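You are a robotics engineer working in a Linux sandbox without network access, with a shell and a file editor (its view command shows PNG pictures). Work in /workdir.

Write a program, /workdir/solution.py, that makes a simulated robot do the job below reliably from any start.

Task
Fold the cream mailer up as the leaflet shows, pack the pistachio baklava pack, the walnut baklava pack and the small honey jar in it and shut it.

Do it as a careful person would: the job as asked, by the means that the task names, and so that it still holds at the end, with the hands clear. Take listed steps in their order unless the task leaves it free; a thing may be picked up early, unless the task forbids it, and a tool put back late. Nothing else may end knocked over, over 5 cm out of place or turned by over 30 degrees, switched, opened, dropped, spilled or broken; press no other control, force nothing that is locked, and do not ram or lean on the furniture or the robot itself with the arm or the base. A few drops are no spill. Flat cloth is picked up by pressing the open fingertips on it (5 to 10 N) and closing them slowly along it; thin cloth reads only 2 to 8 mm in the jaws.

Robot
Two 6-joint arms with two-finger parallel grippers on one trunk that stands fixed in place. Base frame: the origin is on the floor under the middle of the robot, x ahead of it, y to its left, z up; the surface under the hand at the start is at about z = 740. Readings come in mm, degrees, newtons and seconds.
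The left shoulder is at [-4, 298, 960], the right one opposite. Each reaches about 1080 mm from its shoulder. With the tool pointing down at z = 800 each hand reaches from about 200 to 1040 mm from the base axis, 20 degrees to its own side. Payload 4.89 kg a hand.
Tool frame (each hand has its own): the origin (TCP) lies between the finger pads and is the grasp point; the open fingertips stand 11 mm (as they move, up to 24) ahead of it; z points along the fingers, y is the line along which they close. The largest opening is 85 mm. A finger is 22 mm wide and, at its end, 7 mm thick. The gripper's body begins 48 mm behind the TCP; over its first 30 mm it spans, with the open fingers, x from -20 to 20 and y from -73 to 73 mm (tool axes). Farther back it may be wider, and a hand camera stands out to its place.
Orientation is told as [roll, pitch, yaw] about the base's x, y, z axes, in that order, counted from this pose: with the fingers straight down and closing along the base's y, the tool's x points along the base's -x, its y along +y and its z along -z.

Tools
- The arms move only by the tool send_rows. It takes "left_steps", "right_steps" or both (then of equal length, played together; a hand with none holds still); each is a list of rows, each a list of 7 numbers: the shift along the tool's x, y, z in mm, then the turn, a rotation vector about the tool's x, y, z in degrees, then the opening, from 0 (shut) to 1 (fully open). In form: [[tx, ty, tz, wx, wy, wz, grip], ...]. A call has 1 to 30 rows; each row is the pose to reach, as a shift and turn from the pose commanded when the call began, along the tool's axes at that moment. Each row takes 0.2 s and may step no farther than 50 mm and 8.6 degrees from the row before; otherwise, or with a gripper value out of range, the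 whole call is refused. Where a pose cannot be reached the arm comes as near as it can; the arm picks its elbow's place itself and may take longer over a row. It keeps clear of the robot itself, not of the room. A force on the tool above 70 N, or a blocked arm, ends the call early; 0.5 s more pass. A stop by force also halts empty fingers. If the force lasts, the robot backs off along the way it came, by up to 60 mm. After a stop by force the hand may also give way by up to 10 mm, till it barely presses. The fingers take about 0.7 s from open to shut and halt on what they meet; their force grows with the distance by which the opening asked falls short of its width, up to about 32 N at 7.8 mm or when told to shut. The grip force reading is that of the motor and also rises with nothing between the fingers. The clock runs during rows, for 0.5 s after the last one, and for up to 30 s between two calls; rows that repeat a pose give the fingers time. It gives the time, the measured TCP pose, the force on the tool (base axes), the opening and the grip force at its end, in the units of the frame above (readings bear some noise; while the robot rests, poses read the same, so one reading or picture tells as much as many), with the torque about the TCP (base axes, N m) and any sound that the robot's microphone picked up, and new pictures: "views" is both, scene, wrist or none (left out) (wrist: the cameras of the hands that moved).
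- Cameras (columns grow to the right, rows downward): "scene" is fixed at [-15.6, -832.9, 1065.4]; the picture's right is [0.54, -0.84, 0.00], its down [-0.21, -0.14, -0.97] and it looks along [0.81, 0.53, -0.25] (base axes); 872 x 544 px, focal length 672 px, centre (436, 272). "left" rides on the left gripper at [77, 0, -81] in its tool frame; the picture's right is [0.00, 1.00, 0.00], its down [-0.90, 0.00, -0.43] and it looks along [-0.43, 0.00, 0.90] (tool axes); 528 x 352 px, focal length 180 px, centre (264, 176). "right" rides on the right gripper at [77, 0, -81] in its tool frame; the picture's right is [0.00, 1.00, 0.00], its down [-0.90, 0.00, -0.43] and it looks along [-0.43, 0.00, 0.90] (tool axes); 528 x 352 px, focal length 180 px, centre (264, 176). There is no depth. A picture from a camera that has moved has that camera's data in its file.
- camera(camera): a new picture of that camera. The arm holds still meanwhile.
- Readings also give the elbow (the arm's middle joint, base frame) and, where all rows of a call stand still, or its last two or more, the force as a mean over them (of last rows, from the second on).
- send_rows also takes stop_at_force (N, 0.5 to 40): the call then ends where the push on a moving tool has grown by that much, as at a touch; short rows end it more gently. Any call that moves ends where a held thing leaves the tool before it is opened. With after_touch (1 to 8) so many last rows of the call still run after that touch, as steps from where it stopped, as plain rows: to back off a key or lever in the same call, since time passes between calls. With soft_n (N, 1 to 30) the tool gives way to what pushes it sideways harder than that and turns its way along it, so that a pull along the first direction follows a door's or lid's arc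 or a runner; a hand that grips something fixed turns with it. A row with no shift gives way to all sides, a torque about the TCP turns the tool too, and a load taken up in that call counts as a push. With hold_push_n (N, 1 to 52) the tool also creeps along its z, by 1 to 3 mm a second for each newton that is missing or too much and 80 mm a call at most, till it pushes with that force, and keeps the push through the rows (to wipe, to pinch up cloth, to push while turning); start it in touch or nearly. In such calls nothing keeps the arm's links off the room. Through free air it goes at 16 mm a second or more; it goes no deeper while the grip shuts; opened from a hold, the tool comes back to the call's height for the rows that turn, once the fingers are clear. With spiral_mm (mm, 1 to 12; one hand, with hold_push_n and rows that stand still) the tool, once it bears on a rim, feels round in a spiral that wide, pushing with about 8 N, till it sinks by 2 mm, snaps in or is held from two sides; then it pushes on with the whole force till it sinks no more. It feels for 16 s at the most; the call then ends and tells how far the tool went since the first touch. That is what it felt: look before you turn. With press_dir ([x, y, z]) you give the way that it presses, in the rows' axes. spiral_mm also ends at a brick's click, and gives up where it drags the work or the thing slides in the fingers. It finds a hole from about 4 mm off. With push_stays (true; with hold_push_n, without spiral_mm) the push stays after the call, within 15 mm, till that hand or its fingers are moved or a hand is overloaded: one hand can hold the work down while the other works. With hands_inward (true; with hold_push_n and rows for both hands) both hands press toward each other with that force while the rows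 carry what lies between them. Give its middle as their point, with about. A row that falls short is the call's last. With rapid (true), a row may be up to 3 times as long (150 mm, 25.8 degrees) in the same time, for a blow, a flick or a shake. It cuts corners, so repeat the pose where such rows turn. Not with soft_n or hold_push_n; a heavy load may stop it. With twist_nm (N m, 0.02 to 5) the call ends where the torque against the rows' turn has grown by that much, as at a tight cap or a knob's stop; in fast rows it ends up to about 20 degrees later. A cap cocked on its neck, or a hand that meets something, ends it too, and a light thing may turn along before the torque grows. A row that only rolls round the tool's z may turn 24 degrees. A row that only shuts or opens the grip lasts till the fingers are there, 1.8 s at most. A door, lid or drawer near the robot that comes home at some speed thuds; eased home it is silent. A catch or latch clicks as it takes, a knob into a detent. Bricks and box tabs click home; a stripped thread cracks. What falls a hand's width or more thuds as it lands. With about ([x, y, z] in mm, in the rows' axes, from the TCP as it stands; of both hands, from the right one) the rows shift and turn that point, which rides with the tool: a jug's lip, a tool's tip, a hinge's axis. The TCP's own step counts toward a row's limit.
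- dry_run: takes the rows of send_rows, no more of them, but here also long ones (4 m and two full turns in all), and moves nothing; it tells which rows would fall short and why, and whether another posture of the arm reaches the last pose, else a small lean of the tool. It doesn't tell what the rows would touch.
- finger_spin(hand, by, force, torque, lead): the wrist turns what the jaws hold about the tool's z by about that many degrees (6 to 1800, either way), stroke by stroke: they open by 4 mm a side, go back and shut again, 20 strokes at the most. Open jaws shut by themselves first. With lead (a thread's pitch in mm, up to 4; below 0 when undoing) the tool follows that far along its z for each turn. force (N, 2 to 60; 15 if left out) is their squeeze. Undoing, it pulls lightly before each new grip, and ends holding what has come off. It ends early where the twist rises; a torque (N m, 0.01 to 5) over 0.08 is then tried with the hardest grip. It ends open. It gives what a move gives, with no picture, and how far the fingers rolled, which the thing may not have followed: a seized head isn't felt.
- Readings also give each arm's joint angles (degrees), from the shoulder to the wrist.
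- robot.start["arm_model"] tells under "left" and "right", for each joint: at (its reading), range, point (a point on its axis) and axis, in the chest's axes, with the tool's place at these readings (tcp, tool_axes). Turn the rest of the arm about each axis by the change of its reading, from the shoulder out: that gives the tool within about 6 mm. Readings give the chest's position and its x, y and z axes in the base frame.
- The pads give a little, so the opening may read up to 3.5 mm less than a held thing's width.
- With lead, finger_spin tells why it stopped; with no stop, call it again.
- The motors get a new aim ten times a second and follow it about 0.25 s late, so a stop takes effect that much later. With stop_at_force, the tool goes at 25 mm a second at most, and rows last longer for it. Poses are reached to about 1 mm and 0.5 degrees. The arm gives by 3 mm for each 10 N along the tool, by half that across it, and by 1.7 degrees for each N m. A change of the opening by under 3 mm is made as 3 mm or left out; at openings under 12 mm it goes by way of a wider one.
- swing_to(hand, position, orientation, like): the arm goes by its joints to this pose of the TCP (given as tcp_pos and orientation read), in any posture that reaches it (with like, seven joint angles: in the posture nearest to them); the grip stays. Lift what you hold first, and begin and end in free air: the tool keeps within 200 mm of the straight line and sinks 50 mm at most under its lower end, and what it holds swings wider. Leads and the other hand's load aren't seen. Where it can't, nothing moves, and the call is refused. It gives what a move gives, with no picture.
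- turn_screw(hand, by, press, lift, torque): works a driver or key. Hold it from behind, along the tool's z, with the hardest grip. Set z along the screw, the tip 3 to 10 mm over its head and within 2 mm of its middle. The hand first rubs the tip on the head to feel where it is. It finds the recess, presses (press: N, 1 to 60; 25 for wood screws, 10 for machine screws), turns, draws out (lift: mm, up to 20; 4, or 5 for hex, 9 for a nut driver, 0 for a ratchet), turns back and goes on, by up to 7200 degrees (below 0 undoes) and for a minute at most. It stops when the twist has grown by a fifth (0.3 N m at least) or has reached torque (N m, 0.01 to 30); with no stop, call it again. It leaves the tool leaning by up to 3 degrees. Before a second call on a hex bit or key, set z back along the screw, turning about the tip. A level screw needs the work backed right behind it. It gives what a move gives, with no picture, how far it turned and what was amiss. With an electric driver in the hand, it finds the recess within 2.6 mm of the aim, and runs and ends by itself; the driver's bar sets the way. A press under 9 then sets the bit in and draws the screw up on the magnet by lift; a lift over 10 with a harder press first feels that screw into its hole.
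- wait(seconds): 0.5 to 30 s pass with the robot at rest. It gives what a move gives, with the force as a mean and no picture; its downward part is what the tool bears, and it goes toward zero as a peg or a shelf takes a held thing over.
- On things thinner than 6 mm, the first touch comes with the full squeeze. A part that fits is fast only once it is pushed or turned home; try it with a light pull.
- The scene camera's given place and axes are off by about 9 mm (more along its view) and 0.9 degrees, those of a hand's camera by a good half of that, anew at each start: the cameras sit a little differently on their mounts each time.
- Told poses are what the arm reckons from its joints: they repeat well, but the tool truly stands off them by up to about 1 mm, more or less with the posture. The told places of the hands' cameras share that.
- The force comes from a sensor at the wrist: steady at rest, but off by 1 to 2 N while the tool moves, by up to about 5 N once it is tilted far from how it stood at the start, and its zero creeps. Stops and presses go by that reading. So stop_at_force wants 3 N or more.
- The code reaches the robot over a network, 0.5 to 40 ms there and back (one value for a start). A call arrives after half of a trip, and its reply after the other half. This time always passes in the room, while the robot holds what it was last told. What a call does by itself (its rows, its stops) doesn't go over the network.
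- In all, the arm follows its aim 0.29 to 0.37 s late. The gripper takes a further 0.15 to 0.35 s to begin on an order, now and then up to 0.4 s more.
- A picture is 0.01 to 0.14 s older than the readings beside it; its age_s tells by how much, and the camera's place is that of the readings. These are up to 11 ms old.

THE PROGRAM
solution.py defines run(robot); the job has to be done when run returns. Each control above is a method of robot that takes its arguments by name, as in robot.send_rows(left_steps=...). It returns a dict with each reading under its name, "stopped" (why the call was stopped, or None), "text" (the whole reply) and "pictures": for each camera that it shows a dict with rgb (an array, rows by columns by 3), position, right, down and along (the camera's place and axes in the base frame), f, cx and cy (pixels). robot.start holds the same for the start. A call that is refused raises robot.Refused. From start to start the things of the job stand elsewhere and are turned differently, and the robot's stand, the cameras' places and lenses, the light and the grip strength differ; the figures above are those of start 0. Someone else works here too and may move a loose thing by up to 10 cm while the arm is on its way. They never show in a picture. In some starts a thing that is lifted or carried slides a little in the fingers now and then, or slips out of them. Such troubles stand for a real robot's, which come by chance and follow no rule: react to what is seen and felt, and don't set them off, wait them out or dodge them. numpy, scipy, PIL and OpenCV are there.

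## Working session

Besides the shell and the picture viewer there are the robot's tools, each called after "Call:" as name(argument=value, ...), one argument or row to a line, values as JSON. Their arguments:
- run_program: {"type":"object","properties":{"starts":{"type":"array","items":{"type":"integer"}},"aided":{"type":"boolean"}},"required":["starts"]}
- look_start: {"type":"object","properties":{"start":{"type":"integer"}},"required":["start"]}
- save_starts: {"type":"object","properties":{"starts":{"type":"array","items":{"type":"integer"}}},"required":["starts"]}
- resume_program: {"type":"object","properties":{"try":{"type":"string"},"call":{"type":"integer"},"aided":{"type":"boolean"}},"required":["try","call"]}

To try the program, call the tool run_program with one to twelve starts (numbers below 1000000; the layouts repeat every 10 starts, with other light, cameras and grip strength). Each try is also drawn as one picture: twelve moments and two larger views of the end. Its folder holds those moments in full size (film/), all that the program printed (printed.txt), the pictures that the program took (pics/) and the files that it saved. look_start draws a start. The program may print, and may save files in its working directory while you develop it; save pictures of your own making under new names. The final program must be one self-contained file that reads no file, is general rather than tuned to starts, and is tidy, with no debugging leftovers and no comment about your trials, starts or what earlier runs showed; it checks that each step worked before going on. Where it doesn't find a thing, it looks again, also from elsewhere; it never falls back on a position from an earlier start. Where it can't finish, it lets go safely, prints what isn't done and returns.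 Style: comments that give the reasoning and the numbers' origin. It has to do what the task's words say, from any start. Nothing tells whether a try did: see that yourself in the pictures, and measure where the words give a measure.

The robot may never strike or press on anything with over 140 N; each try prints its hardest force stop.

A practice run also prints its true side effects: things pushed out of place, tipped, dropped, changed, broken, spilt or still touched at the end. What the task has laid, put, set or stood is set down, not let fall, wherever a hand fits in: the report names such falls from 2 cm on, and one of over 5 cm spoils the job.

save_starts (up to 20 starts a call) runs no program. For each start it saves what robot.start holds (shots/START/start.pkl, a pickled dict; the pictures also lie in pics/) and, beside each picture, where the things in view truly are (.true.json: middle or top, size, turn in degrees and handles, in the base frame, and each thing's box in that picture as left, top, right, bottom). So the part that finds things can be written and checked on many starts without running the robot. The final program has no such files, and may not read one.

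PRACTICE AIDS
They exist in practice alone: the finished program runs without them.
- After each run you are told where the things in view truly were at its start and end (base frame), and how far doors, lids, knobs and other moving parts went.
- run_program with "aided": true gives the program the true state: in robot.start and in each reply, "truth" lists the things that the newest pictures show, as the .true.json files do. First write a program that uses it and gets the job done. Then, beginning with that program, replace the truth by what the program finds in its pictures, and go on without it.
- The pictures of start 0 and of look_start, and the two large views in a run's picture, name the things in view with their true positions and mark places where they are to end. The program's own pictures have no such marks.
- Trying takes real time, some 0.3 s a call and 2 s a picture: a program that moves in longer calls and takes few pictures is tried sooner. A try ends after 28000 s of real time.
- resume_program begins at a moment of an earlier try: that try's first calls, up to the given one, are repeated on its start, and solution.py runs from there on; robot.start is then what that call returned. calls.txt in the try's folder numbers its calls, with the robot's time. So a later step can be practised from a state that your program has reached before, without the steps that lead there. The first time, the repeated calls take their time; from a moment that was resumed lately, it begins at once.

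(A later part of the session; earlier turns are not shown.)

```bash
cd /workdir && ls && wc -l src/*.py dev/*.py && cat dev/steps.sh && cat dev/mk.py && cat dev/extra.py
```

```text
dev
geo0.py
pics
runs
shots
solution.py
src
start0
view
   176 src/10_geom.py
    75 src/20_card.py
    24 src/25_push.py
   193 src/30_vision.py
   104 src/35_items.py
   139 src/40_arms.py
   172 src/45_moves.py
   192 src/50_scene.py
   137 src/55_carry.py
   342 src/60_job.py
    72 dev/cal1.py
    24 dev/e1.py
    23 dev/e2.py
    21 dev/e3.py
    37 dev/e4.py
    22 dev/e5.py
    17 dev/e6.py
    20 dev/e7.py
    52 dev/extra.py
    49 dev/hooks.py
   108 dev/lib.py
    21 dev/load.py
     9 dev/mk.py
    11 dev/o1.py
    12 dev/o2.py
    12 dev/o3.py
    11 dev/o4.py
    15 dev/o5.py
    18 dev/o6.py
     5 dev/o7.py
   100 dev/opt.py
    12 dev/rect.py
    15 dev/rect2.py
     9 dev/sheet.py
    18 dev/sil.py
    12 dev/t1.py
    12 dev/t10.py
    23 dev/t11.py
    20 dev/t12.py
    30 dev/t13.py
    14 dev/t14.py
     9 dev/t15.py
    10 dev/t16.py
    12 dev/t17.py
    11 dev/t18.py
    10 dev/t19.py
    16 dev/t2.py
    18 dev/t3.py
    27 dev/t4.py
    10 dev/t5.py
     5 dev/t6.py
    23 dev/t7.py
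     8 dev/t8.py
    13 dev/t9.py
    26 dev/tab.py
  2576 total
S1="j.choose_places(); j.put_things_ready()"
S2="bring_to_edge"
S3="j.raise_back_wall(); j.see_box(j.side)"
S4="raise_front_wall"
S5="j.fold_ears(-j.side); j.release(j.side); j.fold_ears(j.side); j.right_wall('back'); j.right_wall('front')"
S6="j.roll_side(j.side); j.see_box(j.side); j.release(-j.side); j.hold(j.side, FLOOR_HOLD, 32); j.see_box(-j.side); j.roll_side(-j.side); j.release(j.side); j.see_box(j.side)"
S7="j.move_box(); j.see_box(j.side)"
S8="j.pack(PISTACHIO); j.see_box(j.side)"
S9="j.pack(WALNUT); j.see_box(j.side)"
S10="j.pack(JAR); j.see_box(j.side)"
S11="j.fold_wings(); j.see_box(j.side)"
S12="j.tuck_in()"
S13="j.press_lid(); j.see_box(j.side)"
"""mk.py [run:mark] step... -> solution.py (dev build); prints the call to resume from"""
import sys,glob,re
a=sys.argv[1:]; S='None'
if re.match(r'\d+_start\d+:',a[0]):
    run,tag=a.pop(0).split(':',1); L=[l.split('|') for l in open(f'/workdir/runs/{run}/marks.txt') if tag in l.split('|')[0]][-1]; S=L[2].strip()
    c=[l.split() for l in open(f'/workdir/runs/{run}/calls.txt') if 'wait' in l]; print('resume',run,'call',min(c,key=lambda w:abs(float(w[1])-float(L[1])))[0])
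src=''.join(open(f).read() for f in sorted(glob.glob('/workdir/src/*.py')))
out=src+open('/workdir/dev/hooks.py').read()+open('/workdir/dev/extra.py').read()+'\nRESUME = %s\nSTEPS = %r\n'%(S.replace('np.float64',''),[s if '(' in s else 'j.%s()'%s for s in a])
compile(out,'solution.py','exec'); open('/workdir/solution.py','w').write(out)
def box_view(self, side, eye=(190, -170, 220), target=(20, 10, 35)):
    hand = HAND_OF[side]; eye = np.array(eye, float); sight = unit(np.array(target) - eye)
    R0 = axes_from(sight, -Z); R = R0 @ turn(Y, 18)
    self.travel(hand, *self.in_base(side, eye - R @ CAMERA_MOUNT, R), 85)
    return self.arms.view(hand)
def see_box(self, side):
    v = box_view(self, side); hand = HAND_OF[side]
    KEEP.append(dict(camera=hand, picture=v.picture, hands={h: (*self.arms.pose(h), self.arms.gap(h)) for h in HANDS}, fix=self.arms.fix[hand], box=self.box.copy(), angles=dict(self.angles), tbox=true_box(), tang=true_angles(False), seen=list(true_angles()), edge=self.edge, things={n: TRUTH.get(n) for n in THINGS}))
    self.note('see', None); self.box = true_box(); self.angles.update({k: a for k, a in true_angles().items() if abs(a) > 1 or k in self.angles})
Job.see_box = see_box
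def crease_test(j):
    j.hold(1, FRONT_HOLD, 30); j.see_box(-1)
    P = lambda a: pushing(FRONT_KEYS, 'front', a)
    j.approach(-1, P(60), [0, -50, 30]); j.work(-1, [P(60)])
    def cyc(tag, peak, secs, low=66):
        j.work(-1, [P(a) for a in np.linspace(70, peak, 12)], rest=3); j.note(tag + ' peak')
        if secs: j.arms.take(j.arms.robot.wait(seconds=secs)); j.note('   after hold')
        j.work(-1, [P(a) for a in np.linspace(peak - 6, low, 10)]); j.note('   rest')
    cyc('again', 164, 0); cyc('again', 164, 0); cyc('hold10', 164, 10); cyc('hold25', 164, 25)
    j.arms.take(j.arms.robot.wait(seconds=20)); j.note('later')
def ear_steps(j, side, name, keys=None):
    j.hold(-side, FLOOR_HOLD); j.see_box(side); walls = {w: j.angles[w] for w in ('front', 'back')}
    A = np.linspace(0, 145, 8); sweep = [pushing(keys or EAR_KEYS[name], (name, 1), a, walls) for a in A]
    behind = sweep[0][0] + [0, 43, 0], sweep[0][1]
    j.approach(side, behind, [36, 0, 8]); j.note('off'); j.work(side, [behind], rest=1); j.note('behind')
    j.work(side, [(sweep[0][0] + [0, 20, 0], sweep[0][1])], rest=1); j.note('half')
    for a, p in zip(A, sweep): j.work(side, [p], rest=1); j.note('%d' % a)
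    for a, p in list(zip(A, sweep))[-2:-5:-1]: j.work(side, [p], rest=1); j.note('%d' % a)
def dry(j, side, pose, tag=''):
    a = j.arms; h = HAND_OF[side]; p0, R0 = a.pose(h); q, Q = j.in_base(side, *pose[:2])
    t = a.robot.dry_run(**{h + '_steps': [np.r_[R0.T @ (q - p0), turn_vector(R0.T @ Q), 0].tolist()]})['text']
    print(tag, round(stretch(h, q, Q)), 'ok' if 'every row' in t else t.split('(row 1:')[-1][:150])
def probe(j):
    print(j.arms.readings['right_joint angles'], relative(j.box, j.arms.pose('right')[0]))
    for lean in (55, 45):
        for yaw in (0, 15, 30):
            R = turn(Z, yaw) @ from_front(lean)
            for tip in ([192, -95, -22], [192, -50, -32], [160, -47, 40]): dry(j, 1, (tip - 11 * R[:, 2], R), '%d %d %s' % (lean, yaw, tip))
def closeup(j, side, eye, target, up=18):
    hand = HAND_OF[side]; eye = np.array(eye, float); R = axes_from(unit(np.array(target) - eye), -Z) @ turn(Y, up)
    j.travel(hand, *j.in_base(side, eye - R @ CAMERA_MOUNT, R), 85); return j.arms.view(hand)
def tabs(j):
    j.release(-1); j.park('right')
    for tip, R in (([215, 42, 14], axes_from(leaning(Y, 15), -Y)), ([110, -2, 75], axes_from(leaning(Y, 12), -Y))):
        j.travel('left', *j.in_base(-1, tip - 11 * R[:, 2], R), 85); j.arms.view('left')
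def press_top(j, side):
    R = from_front(15); h = HAND_OF[side]
    pose = pressing(88, 0, R, 0, 64)
    j.approach(side, pose, 25 * Z); j.work(side, [pose], rest=1); j.note('above')
    for n in (6, 12, 25):
        r = j.arms.press(h, n); print([l for l in r['text'].split('\n') if not l.startswith(('left', 'right', 'chest'))], [k for k in r if not k.startswith(('left', 'right', 'chest'))]); j.note('press %d z=%.1f' % (n, j.arms.pose(h)[0][2] - pose[0][2] - 740))
    j.leave(side, [0, 0, 30]); j.note('off'); j.see_box(side)
```

```bash
cd /workdir && cat src/10_geom.py src/20_card.py src/25_push.py
```

```text
import re
from itertools import product

import cv2
import numpy as np
from scipy.optimize import least_squares
from scipy.spatial import cKDTree
from scipy.spatial.transform import Rotation

# ---------------------------------------------------------------- geometry (mm, degrees)

X, Y, Z = np.eye(3)
TABLE = 740.0
HANDS = ('left', 'right')
OTHER = {'left': 'right', 'right': 'left'}
HAND_OF = {-1: 'left', 1: 'right'}      # each hand works on its own side of the box
TOOL_DOWN = np.diag([-1.0, 1.0, -1.0])  # tool axes at orientation [0, 0, 0]


class Trouble(Exception):
    """A step cannot be finished."""


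def first(items):
    return items[0]


def norm(v):
    return float(np.linalg.norm(v))


def unit(v):
    return np.asarray(v, float) / norm(v)


def wrap(angle, period=360):
    return (angle + period / 2) % period - period / 2


def turn(axis, angle):
    return cv2.Rodrigues(unit(axis) * np.radians(angle))[0]


def turn_vector(R):
    return Rotation.from_matrix(R).as_rotvec(degrees=True)


def axes_from(along, camera):
    """Tool axes with the fingers pointing `along` and the camera's side toward `camera`."""
    z = unit(along)
    x = unit(np.asarray(camera, float) - z * (z @ camera))
    return np.column_stack([x, np.cross(z, x), z])


def leaning(direction, angle):
    """Finger direction that is `angle` off straight down, toward a level direction."""
    a = np.radians(angle)
    return unit([direction[0], direction[1], 0]) * np.sin(a) - Z * np.cos(a)


def on_table(pose, points):
    """Base-frame place of points given relative to a pose (x, y, yaw) on the table."""
    return np.asarray(points, float) @ turn(Z, pose[2]).T + [pose[0], pose[1], TABLE]


def relative(pose, points):
    return (np.asarray(points, float) - [pose[0], pose[1], TABLE]) @ turn(Z, pose[2])


def along_outline(corners, spacing):
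    """Points along a closed counter-clockwise outline, and their outward normals."""
    points, normals = [], []
    for a, b in zip(corners, np.roll(corners, -1, axis=0)):
        n = max(1, round(norm(b - a) / spacing))
        d = unit(b - a)
        points += [a + (b - a) * (i + 0.5) / n for i in range(n)]
        normals += [(d[1], -d[0])] * n
    return np.array(points), np.array(normals)


def depth_in(corners, points):
    """How far plane points lie inside a convex counter-clockwise outline (below 0: outside)."""
    sides = np.roll(corners, -1, axis=0) - corners
    inward = sides[:, ::-1] * [-1, 1] / np.linalg.norm(sides, axis=1, keepdims=True)
    return (points[..., :2] @ inward.T - (corners * inward).sum(1)).min(-1)


# ---------------------------------------------------------------- the arms
# Lengths from the arm model: upper arm 425, forearm 392, then offsets of 134 and 100,
# and 242 from the last wrist joint to the TCP.

SHOULDER = {'left': np.array([60.0, 420, 960]), 'right': np.array([60.0, -420, 960])}
WRIST_SIDE = {'left': -134.0, 'right': 134.0}
FULL_STRETCH = 425.0 + 392.0
ARM_RADIUS = 60.0       # with the joints' caps


def wrist_link(hand, tcp, along):
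    """Direction of the 100 mm wrist link, and the forearm's end as seen from the shoulder."""
    wrist = tcp - 242 * along - SHOULDER[hand]
    side = WRIST_SIDE[hand]
    swing = np.arctan2(wrist[1], wrist[0]) - np.arcsin(side / max(140, norm(wrist[:2])))
    across = np.array([-np.sin(swing), np.cos(swing), 0])
    link = unit(np.cross(along, across))
    return link, wrist - side * across - 100 * link


def stretch(hand, tcp, R):
    return norm(wrist_link(hand, tcp, R[:, 2])[1])


def spare_reach(hand, tcp, R):
    """How far the arm is from fully stretched, and its wrist from the column under the shoulder.

    dry_run shows the wrist to meet that column within 175 mm, and a little sooner lower down.
    """
    x, y, z = end = wrist_link(hand, tcp, R[:, 2])[1]
    return min(FULL_STRETCH - 3 - norm(end), norm([x, y, max(z, 0)]) - 175 + 0.1 * min(z, 0))


def arm_points(hand, tcp, R):
    """Points on the middle line of the wrist's links and the forearm, with the elbow up."""
    link, end = wrist_link(hand, tcp, R[:, 2])
    span = min(norm(end), FULL_STRETCH)
    toward = (425 ** 2 - 392 ** 2 + span ** 2) / (2 * span)
    up = unit(Z - unit(end) * unit(end)[2])
    elbow = unit(end) * toward + up * np.sqrt(max(425 ** 2 - toward ** 2, 0))
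    wrist = tcp - 242 * R[:, 2]
    joints = [wrist - 15 * R[:, 2], wrist - 100 * link, SHOULDER[hand] + end, SHOULDER[hand] + elbow]
    return np.vstack([np.linspace(a, b, n) for a, b, n in zip(joints, joints[1:], (4, 5, 12))])


def spin_of(hand, tcp, R):
    """Angle of the last joint: 0 with the camera toward the arm, stops at 175 either way."""
    back = -wrist_link(hand, tcp, R[:, 2])[0]
    return np.degrees(np.arctan2(np.cross(back, R[:, 0]) @ R[:, 2], back @ R[:, 0]))


def with_spin(hand, tcp, along, spin):
    return axes_from(along, turn(along, spin) @ -wrist_link(hand, tcp, along)[0])


def tip_ahead(gap):
    """Fingertips ahead of the TCP: 11 when open, 24 when shut, on links 57.5 long."""
    return np.sqrt(57.5 ** 2 - (gap / 2 - 5.5) ** 2) - 33.1


CAMERA_MOUNT = np.array([77.0, 0, -81])
BOX_CORNERS = np.array([(x, y, z) for x in (-1, 1) for y in (-1, 1) for z in (-1, 1)], float)


def gripper_parts(gap):
    """The hand as boxes (middle, axes, half sizes) in the tool frame, from its silhouette."""
    def block(x0, x1, half_y, z0, z1):
        return (np.array([x0 + x1, 0, z0 + z1]) / 2, np.eye(3),
                np.array([(x1 - x0) / 2, half_y, (z1 - z0) / 2]))

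    def bar(a, b, half_x, half_y):
        a, b = np.r_[0, a], np.r_[0, b]
        return (a + b) / 2, axes_from(b - a, X), np.array([half_x, half_y, norm(b - a) / 2])

    parts = []
    y, tip = gap / 2, tip_ahead(gap)
    knuckle_y, knuckle_z = 57 + 5.5 * np.sqrt(gap / 85), -65 - 24.5 * gap / 85
    for s in (1, -1):
        parts += [bar((s * (y + 4), tip), (s * (y + 4), tip - 38), 11, 4),              # pad
                  bar((s * (y + 10), tip - 6), (s * (y + 10), tip - 45), 9, 3.5),        # its back
                  bar((s * (y + 3), tip - 43), (s * (y + 30), tip - 53), 13, 6.5),       # links
                  bar((s * (y + 25.5), tip - 51), (s * (knuckle_y + 2), knuckle_z - 4), 13, 6),
                  bar((s * (y + 7.5), tip - 41), (s * 13, -80), 18.5, 6),
                  bar((s * (knuckle_y + 4), knuckle_z), (s * 30, -84), 13, 8)]
    tilted = turn(Y, -25)
    return parts + [block(-14, 14, 25, -65, -48), block(-15, 15, 42, -100, -62),        # palm
                    block(-36, 36, 36, -250, -100), block(-53, -29, 15, -121, -79),     # wrist, plug
                    (np.array([52.0, 0, -112]), tilted, np.array([22.0, 8, 6])),        # camera's arm
                    (np.array([80.0, 0, -96]), tilted, np.array([14.0, 15, 14]))]       # camera


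# ---------------------------------------------------------------- the mailer
# Box frame: origin on the table under the middle of the floor, x to the right, y toward the
# lid. Panels are given as they lie in the flat blank, measured in pictures from above.

CARD = 3.0
WALL_Y, LID_Y, TUCK_Y = 56.5, 117.5, 226.8      # creases across the blank
EAR_X, WING_X = 89.7, 81.2                      # creases along it
OUTER_X, TOP_X, INNER_X = 93.3, 154.2, 161.1


def convex(points):
    return cv2.convexHull(np.array(points, np.float32))[:, 0].astype(float)


def build_panels():
    """name: (parent, point on the crease, crease axis, outline); parents come first."""
    def both(half):
        return [(s * x, y) for x, y in half for s in (1, -1)]

    def panel(parent, crease, away, outline):
        return parent, np.array([*crease, CARD / 2]), np.cross(away, Z), convex(outline)

    panels = {
        'floor': panel(None, (0, 0), X, both([(OUTER_X, -WALL_Y), (OUTER_X, WALL_Y)])),
        'front': panel('floor', (0, -WALL_Y), -Y, both([(EAR_X, -WALL_Y), (EAR_X, -LID_Y)])),
        'back': panel('floor', (0, WALL_Y), Y, both([(EAR_X, WALL_Y), (EAR_X, LID_Y)])),
        'lid': panel('back', (0, LID_Y), Y, both([(WING_X, LID_Y), (WING_X, TUCK_Y)])),
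        'tuck': panel('lid', (0, TUCK_Y), Y, both([(77.5, TUCK_Y), (77.3, 264), (72, 277), (59, 282)])),
    }
    ear = [(EAR_X, 60), (142, 60), (142, 100), (117, 114), (EAR_X, 115.5)]
    wing = [(WING_X, 119.5), (101, 126.5), (113, 137), (124.5, 151), (133.8, 168),
            (133.8, 202.5), (WING_X, 221)]
    for s in (1, -1):
        def side(parent, x, outline):
            return panel(parent, (s * x, 0), s * X, [(s * a, b) for a, b in outline])

        def strip(x0, half0, x1, half1):
            return [(x0, -half0), (x0, half0), (x1, -half1), (x1, half1)]

        panels['front ear', s] = side('front', EAR_X, [(x, -y) for x, y in ear])
        panels['back ear', s] = side('back', EAR_X, ear)
        panels['wing', s] = side('lid', WING_X, wing)
        panels['outer', s] = side('floor', OUTER_X, strip(OUTER_X, 58, TOP_X, 58))
        panels['top', s] = side(('outer', s), TOP_X, strip(TOP_X, 54, INNER_X, 54))
        panels['inner', s] = side(('top', s), INNER_X, strip(INNER_X, 53.8, 220, 51))
    return panels


PANELS = build_panels()


def placed(angles):
    """For each panel the turn and shift that carry it from the flat blank to its folded place."""
    frames = {None: (np.eye(3), np.zeros(3))}
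    for name, (parent, crease, axis, _) in PANELS.items():
        R, t = frames[parent]
        fold = turn(axis, angles.get(name, 0.0))
        frames[name] = R @ fold, t + R @ (crease - fold @ crease)
    return frames


def flat_outline(spacing):
    """Points and outward normals on the rim of the flat blank, away from cuts between panels."""
    rim = [along_outline(p[3], spacing) for p in PANELS.values()]
    points, normals = (np.vstack(part) for part in zip(*rim))
    free = np.all([depth_in(p[3], points + 6 * normals) < -1 for p in PANELS.values()], axis=0)
    free &= np.hypot(points[:, 0], points[:, 1] + LID_Y) > 14      # the thumb notch
    free &= (abs(points[:, 0]) < 219) | (abs(abs(points[:, 1]) - 30) > 13)      # the tabs
    n = free.sum()
    return np.c_[points[free], np.full(n, CARD)], np.c_[normals[free], np.zeros(n)]


RIM, RIM_NORMALS = flat_outline(5)


def fingertip_on(point, push, R, gap=0.0):
    """TCP at which the leading corner of the fingertips touches `point`, pushing along `push`."""
    # An edge or face that lies within 6 degrees of the card bears along its whole width.
    lead = np.clip(R.T @ push / 0.1, -1, 1)
    return point - R @ [11 * lead[0], (gap / 2 + 7.5) * lead[1], tip_ahead(gap)]


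def between(keys, at):
    """Row of a table of keys (first column ascending) at `at`; the last six columns are the
    finger and camera directions, which come back as tool axes."""
    keys = np.array(keys, float)
    i = min(max(np.searchsorted(keys[:, 0], at) - 1, 0), len(keys) - 2)
    share = np.clip((at - keys[i, 0]) / (keys[i + 1, 0] - keys[i, 0]), 0, 1)
    a, b = (axes_from(k[-6:-3], k[-3:]) for k in keys[i:i + 2])
    R = a @ cv2.Rodrigues(np.radians(turn_vector(a.T @ b)) * share)[0]
    return (keys[i] + (keys[i + 1] - keys[i]) * share)[1:-6], R


def mirrored(side, tcp, R):
    """A right-hand pose in the box frame, carried over to the given side."""
    flip = np.array([side, 1, 1])
    return tcp * flip, axes_from(R[:, 2] * flip, R[:, 0] * flip)
```

```bash
cd /workdir && cat src/40_arms.py src/45_moves.py
```

```text
# ---------------------------------------------------------------- moving

def blend(hand, start, end, stride, degrees=8.0):
    """Poses from `start` to `end`, `stride` mm and `degrees` apart at most.

    The finger direction and the last joint are blended, so that joint never meets its stop.
    """
    (p0, R0), (p1, R1) = start, end
    spins = spin_of(hand, p0, R0), spin_of(hand, p1, R1)
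    change = turn_vector(R0.T @ R1)
    count = int(max(1, np.ceil(norm(p1 - p0) / stride), np.ceil(norm(change) / degrees)))
    while True:
        poses = []
        for u in np.arange(1, count + 1) / count:
            p = p0 + (p1 - p0) * u
            if norm(change) < 20 and abs(spins[1] - spins[0]) < 90:
                poses.append((p, R0 @ cv2.Rodrigues(np.radians(change) * u)[0]))
            else:
                along = unit(R0[:, 2] + (R1[:, 2] - R0[:, 2]) * u)
                poses.append((p, with_spin(hand, p, along, spins[0] + (spins[1] - spins[0]) * u)))
        turns = [norm(turn_vector(a[1].T @ b[1])) for a, b in zip([start] + poses, poses)]
        if max(turns) <= 8.3 or count > 200:        # a row may turn 8.6 degrees
            return poses
        count += 1 + count // 8


def distance_to_hand(points, tcp, R, gap):
    """Least distance from the points to the hand."""
    local = (points - tcp) @ R
    local = local[np.linalg.norm(local - [0, 0, -100], axis=1) < 230]
    least = 80.0
    for middle, axes, half in gripper_parts(gap) if len(local) else ():
        beyond = np.maximum(abs((local - middle) @ axes) - half, 0)
        least = min(least, np.sqrt((beyond ** 2).sum(1).min()))
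    return least


def hand_points(tcp, R, gap):
    """Points on the hand: the corners of its parts and the thirds of their long edges."""
    spots = np.vstack([BOX_CORNERS, BOX_CORNERS * [1, 1, 1 / 3]])
    return tcp + np.vstack([m + (spots * half) @ axes.T for m, axes, half in gripper_parts(gap)]) @ R.T


class Arms:
    """The robot's controls in terms of base-frame poses (TCP, axes) and openings in mm."""

    def __init__(self, robot):
        self.robot = robot
        self.readings = dict(robot.start)
        self.aim = {hand: self.pose(hand) for hand in HANDS}
        self.opening = {hand: min(self.gap(hand), 85.0) for hand in HANDS}
        self.load = {hand: None for hand in HANDS}      # points of what it carries, in tool axes
        self.fix = {camera: np.zeros(6) for camera in (*HANDS, 'scene')}

    def take(self, reply):
        self.readings.update({k: v for k, v in reply.items() if v is not None})
        return reply

    def pose(self, hand):
        tilt = Rotation.from_euler('xyz', self.readings[hand + '_orientation'], degrees=True)
        return np.array(self.readings[hand + '_tcp_pos'], float), tilt.as_matrix() @ TOOL_DOWN

    def gap(self, hand):
        return float(self.readings[hand + '_finger_gap'])

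    def force(self, hand):
        return np.array(self.readings[hand + '_ft_force'], float)

    def view(self, camera, picture=None):
        if picture is None:
            picture = self.take(self.robot.camera(camera=camera))['pictures'][camera]
        hands = {hand: (*self.pose(hand), self.gap(hand)) for hand in HANDS}
        return View(camera, picture, hands, self.fix[camera])

    def steps(self, hand, way, stride):
        """Rows (TCP, axes, opening) through poses (TCP, axes[, opening]), `stride` mm apart."""
        steps, here, opening = [], self.aim[hand], self.opening[hand]
        for tcp, R, *asked in way:
            part = blend(hand, here, (tcp, R), stride)
            openings = np.linspace(opening, asked[0] if asked else opening, len(part) + 1)[1:]
            steps += [(*pose, g) for pose, g in zip(part, openings)]
            here, opening = (tcp, R), openings[-1]
        return steps

    def play(self, steps, **options):
        """Send equally many rows for one hand or both, in as few calls as there may be."""
        done, total = 0, len(next(iter(steps.values())))
        while done < total:
            # A turn vector is only clear below 180 degrees, so a long turn takes two calls.
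            end = next((i for i in range(done, total) if i - done == 30 or any(
                norm(turn_vector(self.aim[hand][1].T @ steps[hand][i][1])) > 160 for hand in steps)), total)
            for hand in steps:
                p0, R0 = self.aim[hand]
                options[hand + '_steps'] = [
                    np.r_[R0.T @ (p - p0), turn_vector(R0.T @ R), np.clip(g / 85, 0, 1)].tolist()
                    for p, R, g in steps[hand][done:end]]
            reply = self.take(self.robot.send_rows(**options))
            stopped = reply['stopped']
            if stopped:
                row = re.search(r'stopped in row (\d+)', reply['text'])
                end = min(end, done + int(row.group(1))) if row else end
            for hand in steps:
                *aim, self.opening[hand] = steps[hand][end - 1]
                self.aim[hand] = self.pose(hand) if stopped or 'hold_push_n' in options else tuple(aim)
            done = total if stopped else end
            if 'left the tool' in str(stopped) and all(self.load[hand] is None for hand in steps):
                # Card that slides out from between the fingers passes for a lost load: go on from there.
                steps = {hand: self.steps(hand, rows[end - 1:end], 12) + rows[end:] for hand, rows in steps.items()}
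                done, total = 0, min(map(len, steps.values()))
        return reply

    def move(self, hand, way, stride=20.0, rest=0, **options):
        """Go through poses, then stay for `rest` rows."""
        steps = self.steps(hand, way, stride)
        last = steps[-1] if steps else (*self.aim[hand], self.opening[hand])
        return self.play({hand: steps + [last] * rest}, **options)

    def fly(self, hand, way, stride=45.0, rest=1):
        """Move through free air, where the pose reached is the best reckoning of the aim."""
        reply = self.move(hand, way, stride, rest)
        self.aim[hand] = self.pose(hand)
        return reply

    def wait(self, seconds):
        self.take(self.robot.wait(seconds=seconds))

    def grip(self, hand, opening):
        return self.move(hand, [(*self.aim[hand], opening)])

    def shift(self, hand, by, stride=20.0):
        tcp, R = self.aim[hand]
        return self.fly(hand, [(tcp + by, R)], stride)

    def press(self, hand, newtons, rows=7):
        """From just above the work, press down and keep pressing while the other hand moves."""
        down = (self.aim[hand][1].T @ -Z).tolist()
        return self.move(hand, [], rest=rows, hold_push_n=newtons, press_dir=down, push_stays=True)


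# ---------------------------------------------------------------- the folds, as hand poses
# All are given for the right hand in the box frame and mirrored for the left. The finger and
# camera directions come from a search for the widest clearance between the hand's boxes and
# the card, within both arms' reach.
#
# A crease springs back by 0.455 of its bend plus 4 degrees (measured by bending and letting
# go), so a wall has to be bent to about 150 degrees to stay upright.

EDGE_Y = -32.0      # the table's edge under the blank: the front wall and a strip hang over it


def on_panel(angles, name, x, y):
    """A point of a panel's outer face (as placed in the flat blank), and the way into the card."""
    R, t = placed(angles)[name]
    return R @ [x, y, 0] + t, R[:, 2]


def pushing(keys, name, angle, angles=None):
    """Hand pose that holds a panel at `angle`; keys: (angle, x, y, fingers, camera)."""
    (x, y), R = between(keys, angle)
    return fingertip_on(*on_panel({**(angles or {}), name: angle}, name, x, y), R), R


def pressing(x, y, R, gap=0.0, height=0.0):
    """Hand pose with the fingertips on the lying card at (x, y), or `height` above it."""
    return fingertip_on(np.array([x, y, CARD + height]), -Z, R, gap), R


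def from_front(lean):
    return axes_from(leaning(Y, lean), -Y)


# The hand slips under the wing like a spatula and works in toward the back wall itself.
BACK_KEYS = [(42, 77, 128, -0.86, -0.25, -0.45, -0.25, -0.52, 0.82),
             (60, 77, 113, -0.87, -0.29, -0.40, -0.03, -0.73, 0.68),
             (90, 76, 106, -0.81, -0.29, -0.51, 0.05, -0.90, 0.43),
             (120, 55, 106, -0.69, -0.33, -0.65, 0.32, -0.94, 0.14),
             (150, 40, 106, -0.60, -0.31, -0.74, 0.54, -0.83, -0.10)]
FRONT_HAND = from_front(47)
FRONT_KEYS = [(angle, -14, y, *FRONT_HAND[:, 2], *FRONT_HAND[:, 0]) for angle, y in ((30, -107), (90, -101))]
FRONT_HOLD = pressing(46, 16, axes_from((-0.48, 0.16, -0.86), (0.22, -0.93, -0.29)))
FLOOR_HOLD = pressing(24, 9, axes_from((-0.38, 0.17, -0.91), (0.75, -0.51, -0.41)))
WALL_KEYS = {'back': BACK_KEYS, 'front': [(a, 55, -103, -0.2, 0.25, -0.95, 0, -1, 0) for a in (0, 1)]}

# The fingertips circle an ear's crease: (angle, radius, height, fingers, camera). They stay low,
# as a push high up tips the wall until the ear digs into the floor. The ear leads by 17 degrees.
EAR_KEYS = {'back ear': [(-50, 76, 26, -0.50, 0.53, -0.68, 0.3, -0.6, -0.7),
                         (-25, 58, 21, -0.55, 0.48, -0.68, 0.3, -0.7, -0.7),
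                         (30, 49, 18, -0.48, 0.37, -0.79, 0.3, -0.8, -0.6),
                         (90, 42, 14, -0.30, 0.28, -0.91, 0.5, -0.8, -0.4),
                         (148, 42, 15, -0.35, 0.33, -0.88, 0.4, -0.8, -0.4)],
            'front ear': [(-62, 46, 22, -0.12, 0.15, -0.98, 0, -1, 0),
                          (0, 42, 16, -0.15, 0.15, -0.98, 0, -1, 0),
                          (90, 42, 14, -0.28, 0.08, -0.96, 0, -1, 0),
                          (148, 42, 14, -0.36, -0.06, -0.93, 0, -1, 0)]}


def round_ear(name, angle):
    (radius, height), R = between(EAR_KEYS[name], angle)
    tips = ([EAR_X, WALL_Y, height] + turn(Z, -angle) @ X * radius) * [1, 1 if name == 'back ear' else -1, 1]
    return tips - tip_ahead(0) * R[:, 2], R


def see_saw(edge_y, tilt):
    """Open fingers astride the table's edge: one tips the blank up, the other lays it down again.

    The overbent lid later meets this hand and is bent back a little, which makes room.
    """
    tcp, R = pressing(0, -2, turn(Z, -30) @ from_front(58), 85, 0.5)
    return edge_y * Y + turn(X, tilt) @ tcp, turn(X, tilt) @ R


def jaws(inner_x, gap, y, z, lean, yaw=0):
    """Pose and opening with the tip of the inner pad, the one toward the box, at (inner_x, y, z)."""
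    R = turn(Z, yaw) @ from_front(lean)
    return np.array([inner_x, y, z]) + turn(Z, yaw) @ X * gap / 2 - tip_ahead(gap) * R[:, 2], R, gap


# One finger lifts the side from under its overhang and bends the top fold over; the other then
# comes down outside the wall and keeps it upright while the jaws shut on both layers.
SIDE_LIFT = [jaws(*row) for row in (
    (152, 85, -49, -32, 50, -22), (152, 85, -49, -8, 50, -22), (151, 85, -49, 6, 50, -22),
    (144, 85, -49, 21, 50, -22), (133, 85, -48, 32, 50, -18), (120, 85, -46, 40, 50, -10), (108, 85, -45, 45, 48))]
SIDE_OVER = [jaws(*row) for row in (
    (108, 85, -41, 75, 43), (106, 85, -35, 110, 36), (91, 85, -32, 114, 33), (77, 85, -28, 111, 30),
    (59, 85, -20, 95, 26), (48, 78, -10, 76, 22), (45, 66, -2, 62, 20))]
SIDE_DOWN = [jaws(*row) for row in (
    (45, 54, 4, 52, 20), (47, 49, 8, 42, 20), (52, 44, 8, 30, 20), (60, 36, 8, 20, 20), (67, 29, 8, 13, 20))]
SIDE_PINCH = [jaws(80, 14, 8, 13, 20), jaws(89, 0, 8, 13, 20)]
STRIP_PRESS = pressing(86, 0, from_front(20), 0, 64)

WALL_GRIP = jaws(77, 26, -8, 44, 20)


# ---------------------------------------------------------------- packing and shutting, as hand poses

UPRIGHT = {'back': 90, 'front': 90, 'lid': -10,
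           **{(name, s): 90 for name in ('front ear', 'back ear', 'outer', 'top', 'inner') for s in (1, -1)}}
WIDTH = {PISTACHIO: 44, WALNUT: 44, JAR: 42}
# The knuckles fit between the side walls only near the middle. So each pack is set down there
# and pushed aside, which leaves the jar a place and the wings 6 mm: (x set down, x pushed to).
PACK_PLACES = {PISTACHIO: (-18, -52), WALNUT: (18, -7)}
JAR_X = 44


def holding(name, pose, tilt, level=0.0):
    """Base-frame hand pose round a thing; the fingers close along the pose's x and lean toward its y.

    The grip is high on the thing, so that the fingers' links stay above the box's walls.
    """
    R = turn(Z, pose[2]) @ from_front(tilt)
    tips = on_table(pose, [0, 7 * np.sin(np.radians(tilt)), level + (19 if name == JAR else 13)])
    return tips - tip_ahead(WIDTH[name]) * R[:, 2], R


def nudging(x):
    """Fingers a little apart, flat against the side of a pack whose middle is at x."""
    R = axes_from(leaning(Y, 8), X)
    return np.array([x + 22 + 11, -1, 15]) - tip_ahead(14) * R[:, 2], R, 14


def backstop(point, push, along, camera):
    """Shut fingertips 1 mm off a wall, to keep the light box from sliding when pushed."""
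    R = axes_from(along, camera)
    return fingertip_on(np.array(point) - push, push, R), R


SIDE_STOP = backstop([OUTER_X + CARD / 2, 0, 22], -X, (-0.55, 0.25, -0.8), -Y)
BACK_STOP = backstop([0, WALL_Y + CARD / 2, 50], -Y, (-0.4, -0.22, -0.89), (0.75, 0.65, 0))

WING_HAND = axes_from((-0.7, 0.25, -0.67), -Y)


def round_wing(wing, lid):
    """The same corner of the fingertips stays on one spot of the wing, 64 mm up the lid."""
    spot = on_panel({'back': 90, 'lid': lid, ('wing', 1): wing}, ('wing', 1), WING_X + 36, LID_Y + 64)[0]
    return fingertip_on(spot, -X - Y, WING_HAND), WING_HAND


# (wing, lid): the wings' roots pass between the side walls once the lid is at 22 degrees.
WING_PATH = [(-38, -16), (0, -6), (25, 3), (50, 10), (75, 12), (95, 12), (95, 30), (94, 50)]


def from_aside(lean):
    """As from the front, but also pointing inward, which suits the far arm's reach."""
    return turn(X, lean) @ turn(Y, 18) @ from_front(0)


def on_tuck(lid, tuck, lean):
    """The end of the fingertips rolls on the tuck without slipping, and so steers it and the lid."""
    R = from_aside(lean)
    spot, into = on_panel({'back': 90, 'lid': lid, 'tuck': tuck}, 'tuck', 0, TUCK_Y + 35)
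    rolled = 11 * np.clip(R[:, 0] @ into / 0.1, -1, 1)
    return fingertip_on(spot + rolled * np.cross(X, -into), into, R), R


# (lid, tuck, lean): the tuck's tip clears the front wall while the lid is short of 59 degrees.
TUCK_PATH = [(32, 0, 18), (46, 0, 20), (48, 30, 25), (49, 60, 30), (50, 95, 30), (54, 123, 30), (68, 110, 30)]


def on_lid(lid):
    R = from_aside(22)
    return fingertip_on(*on_panel({'back': 90, 'lid': lid}, 'lid', 0, TUCK_Y - 14), R), R


def finely(path, step):
    """A table of angles with rows put in, so that none changes by more than `step` at a time."""
    path = np.array(path, float)
    return np.vstack([path[:1]] + [np.linspace(a, b, int(np.ceil(abs(b - a).max() / step)) + 1)[1:]
                                   for a, b in zip(path, path[1:])])
```

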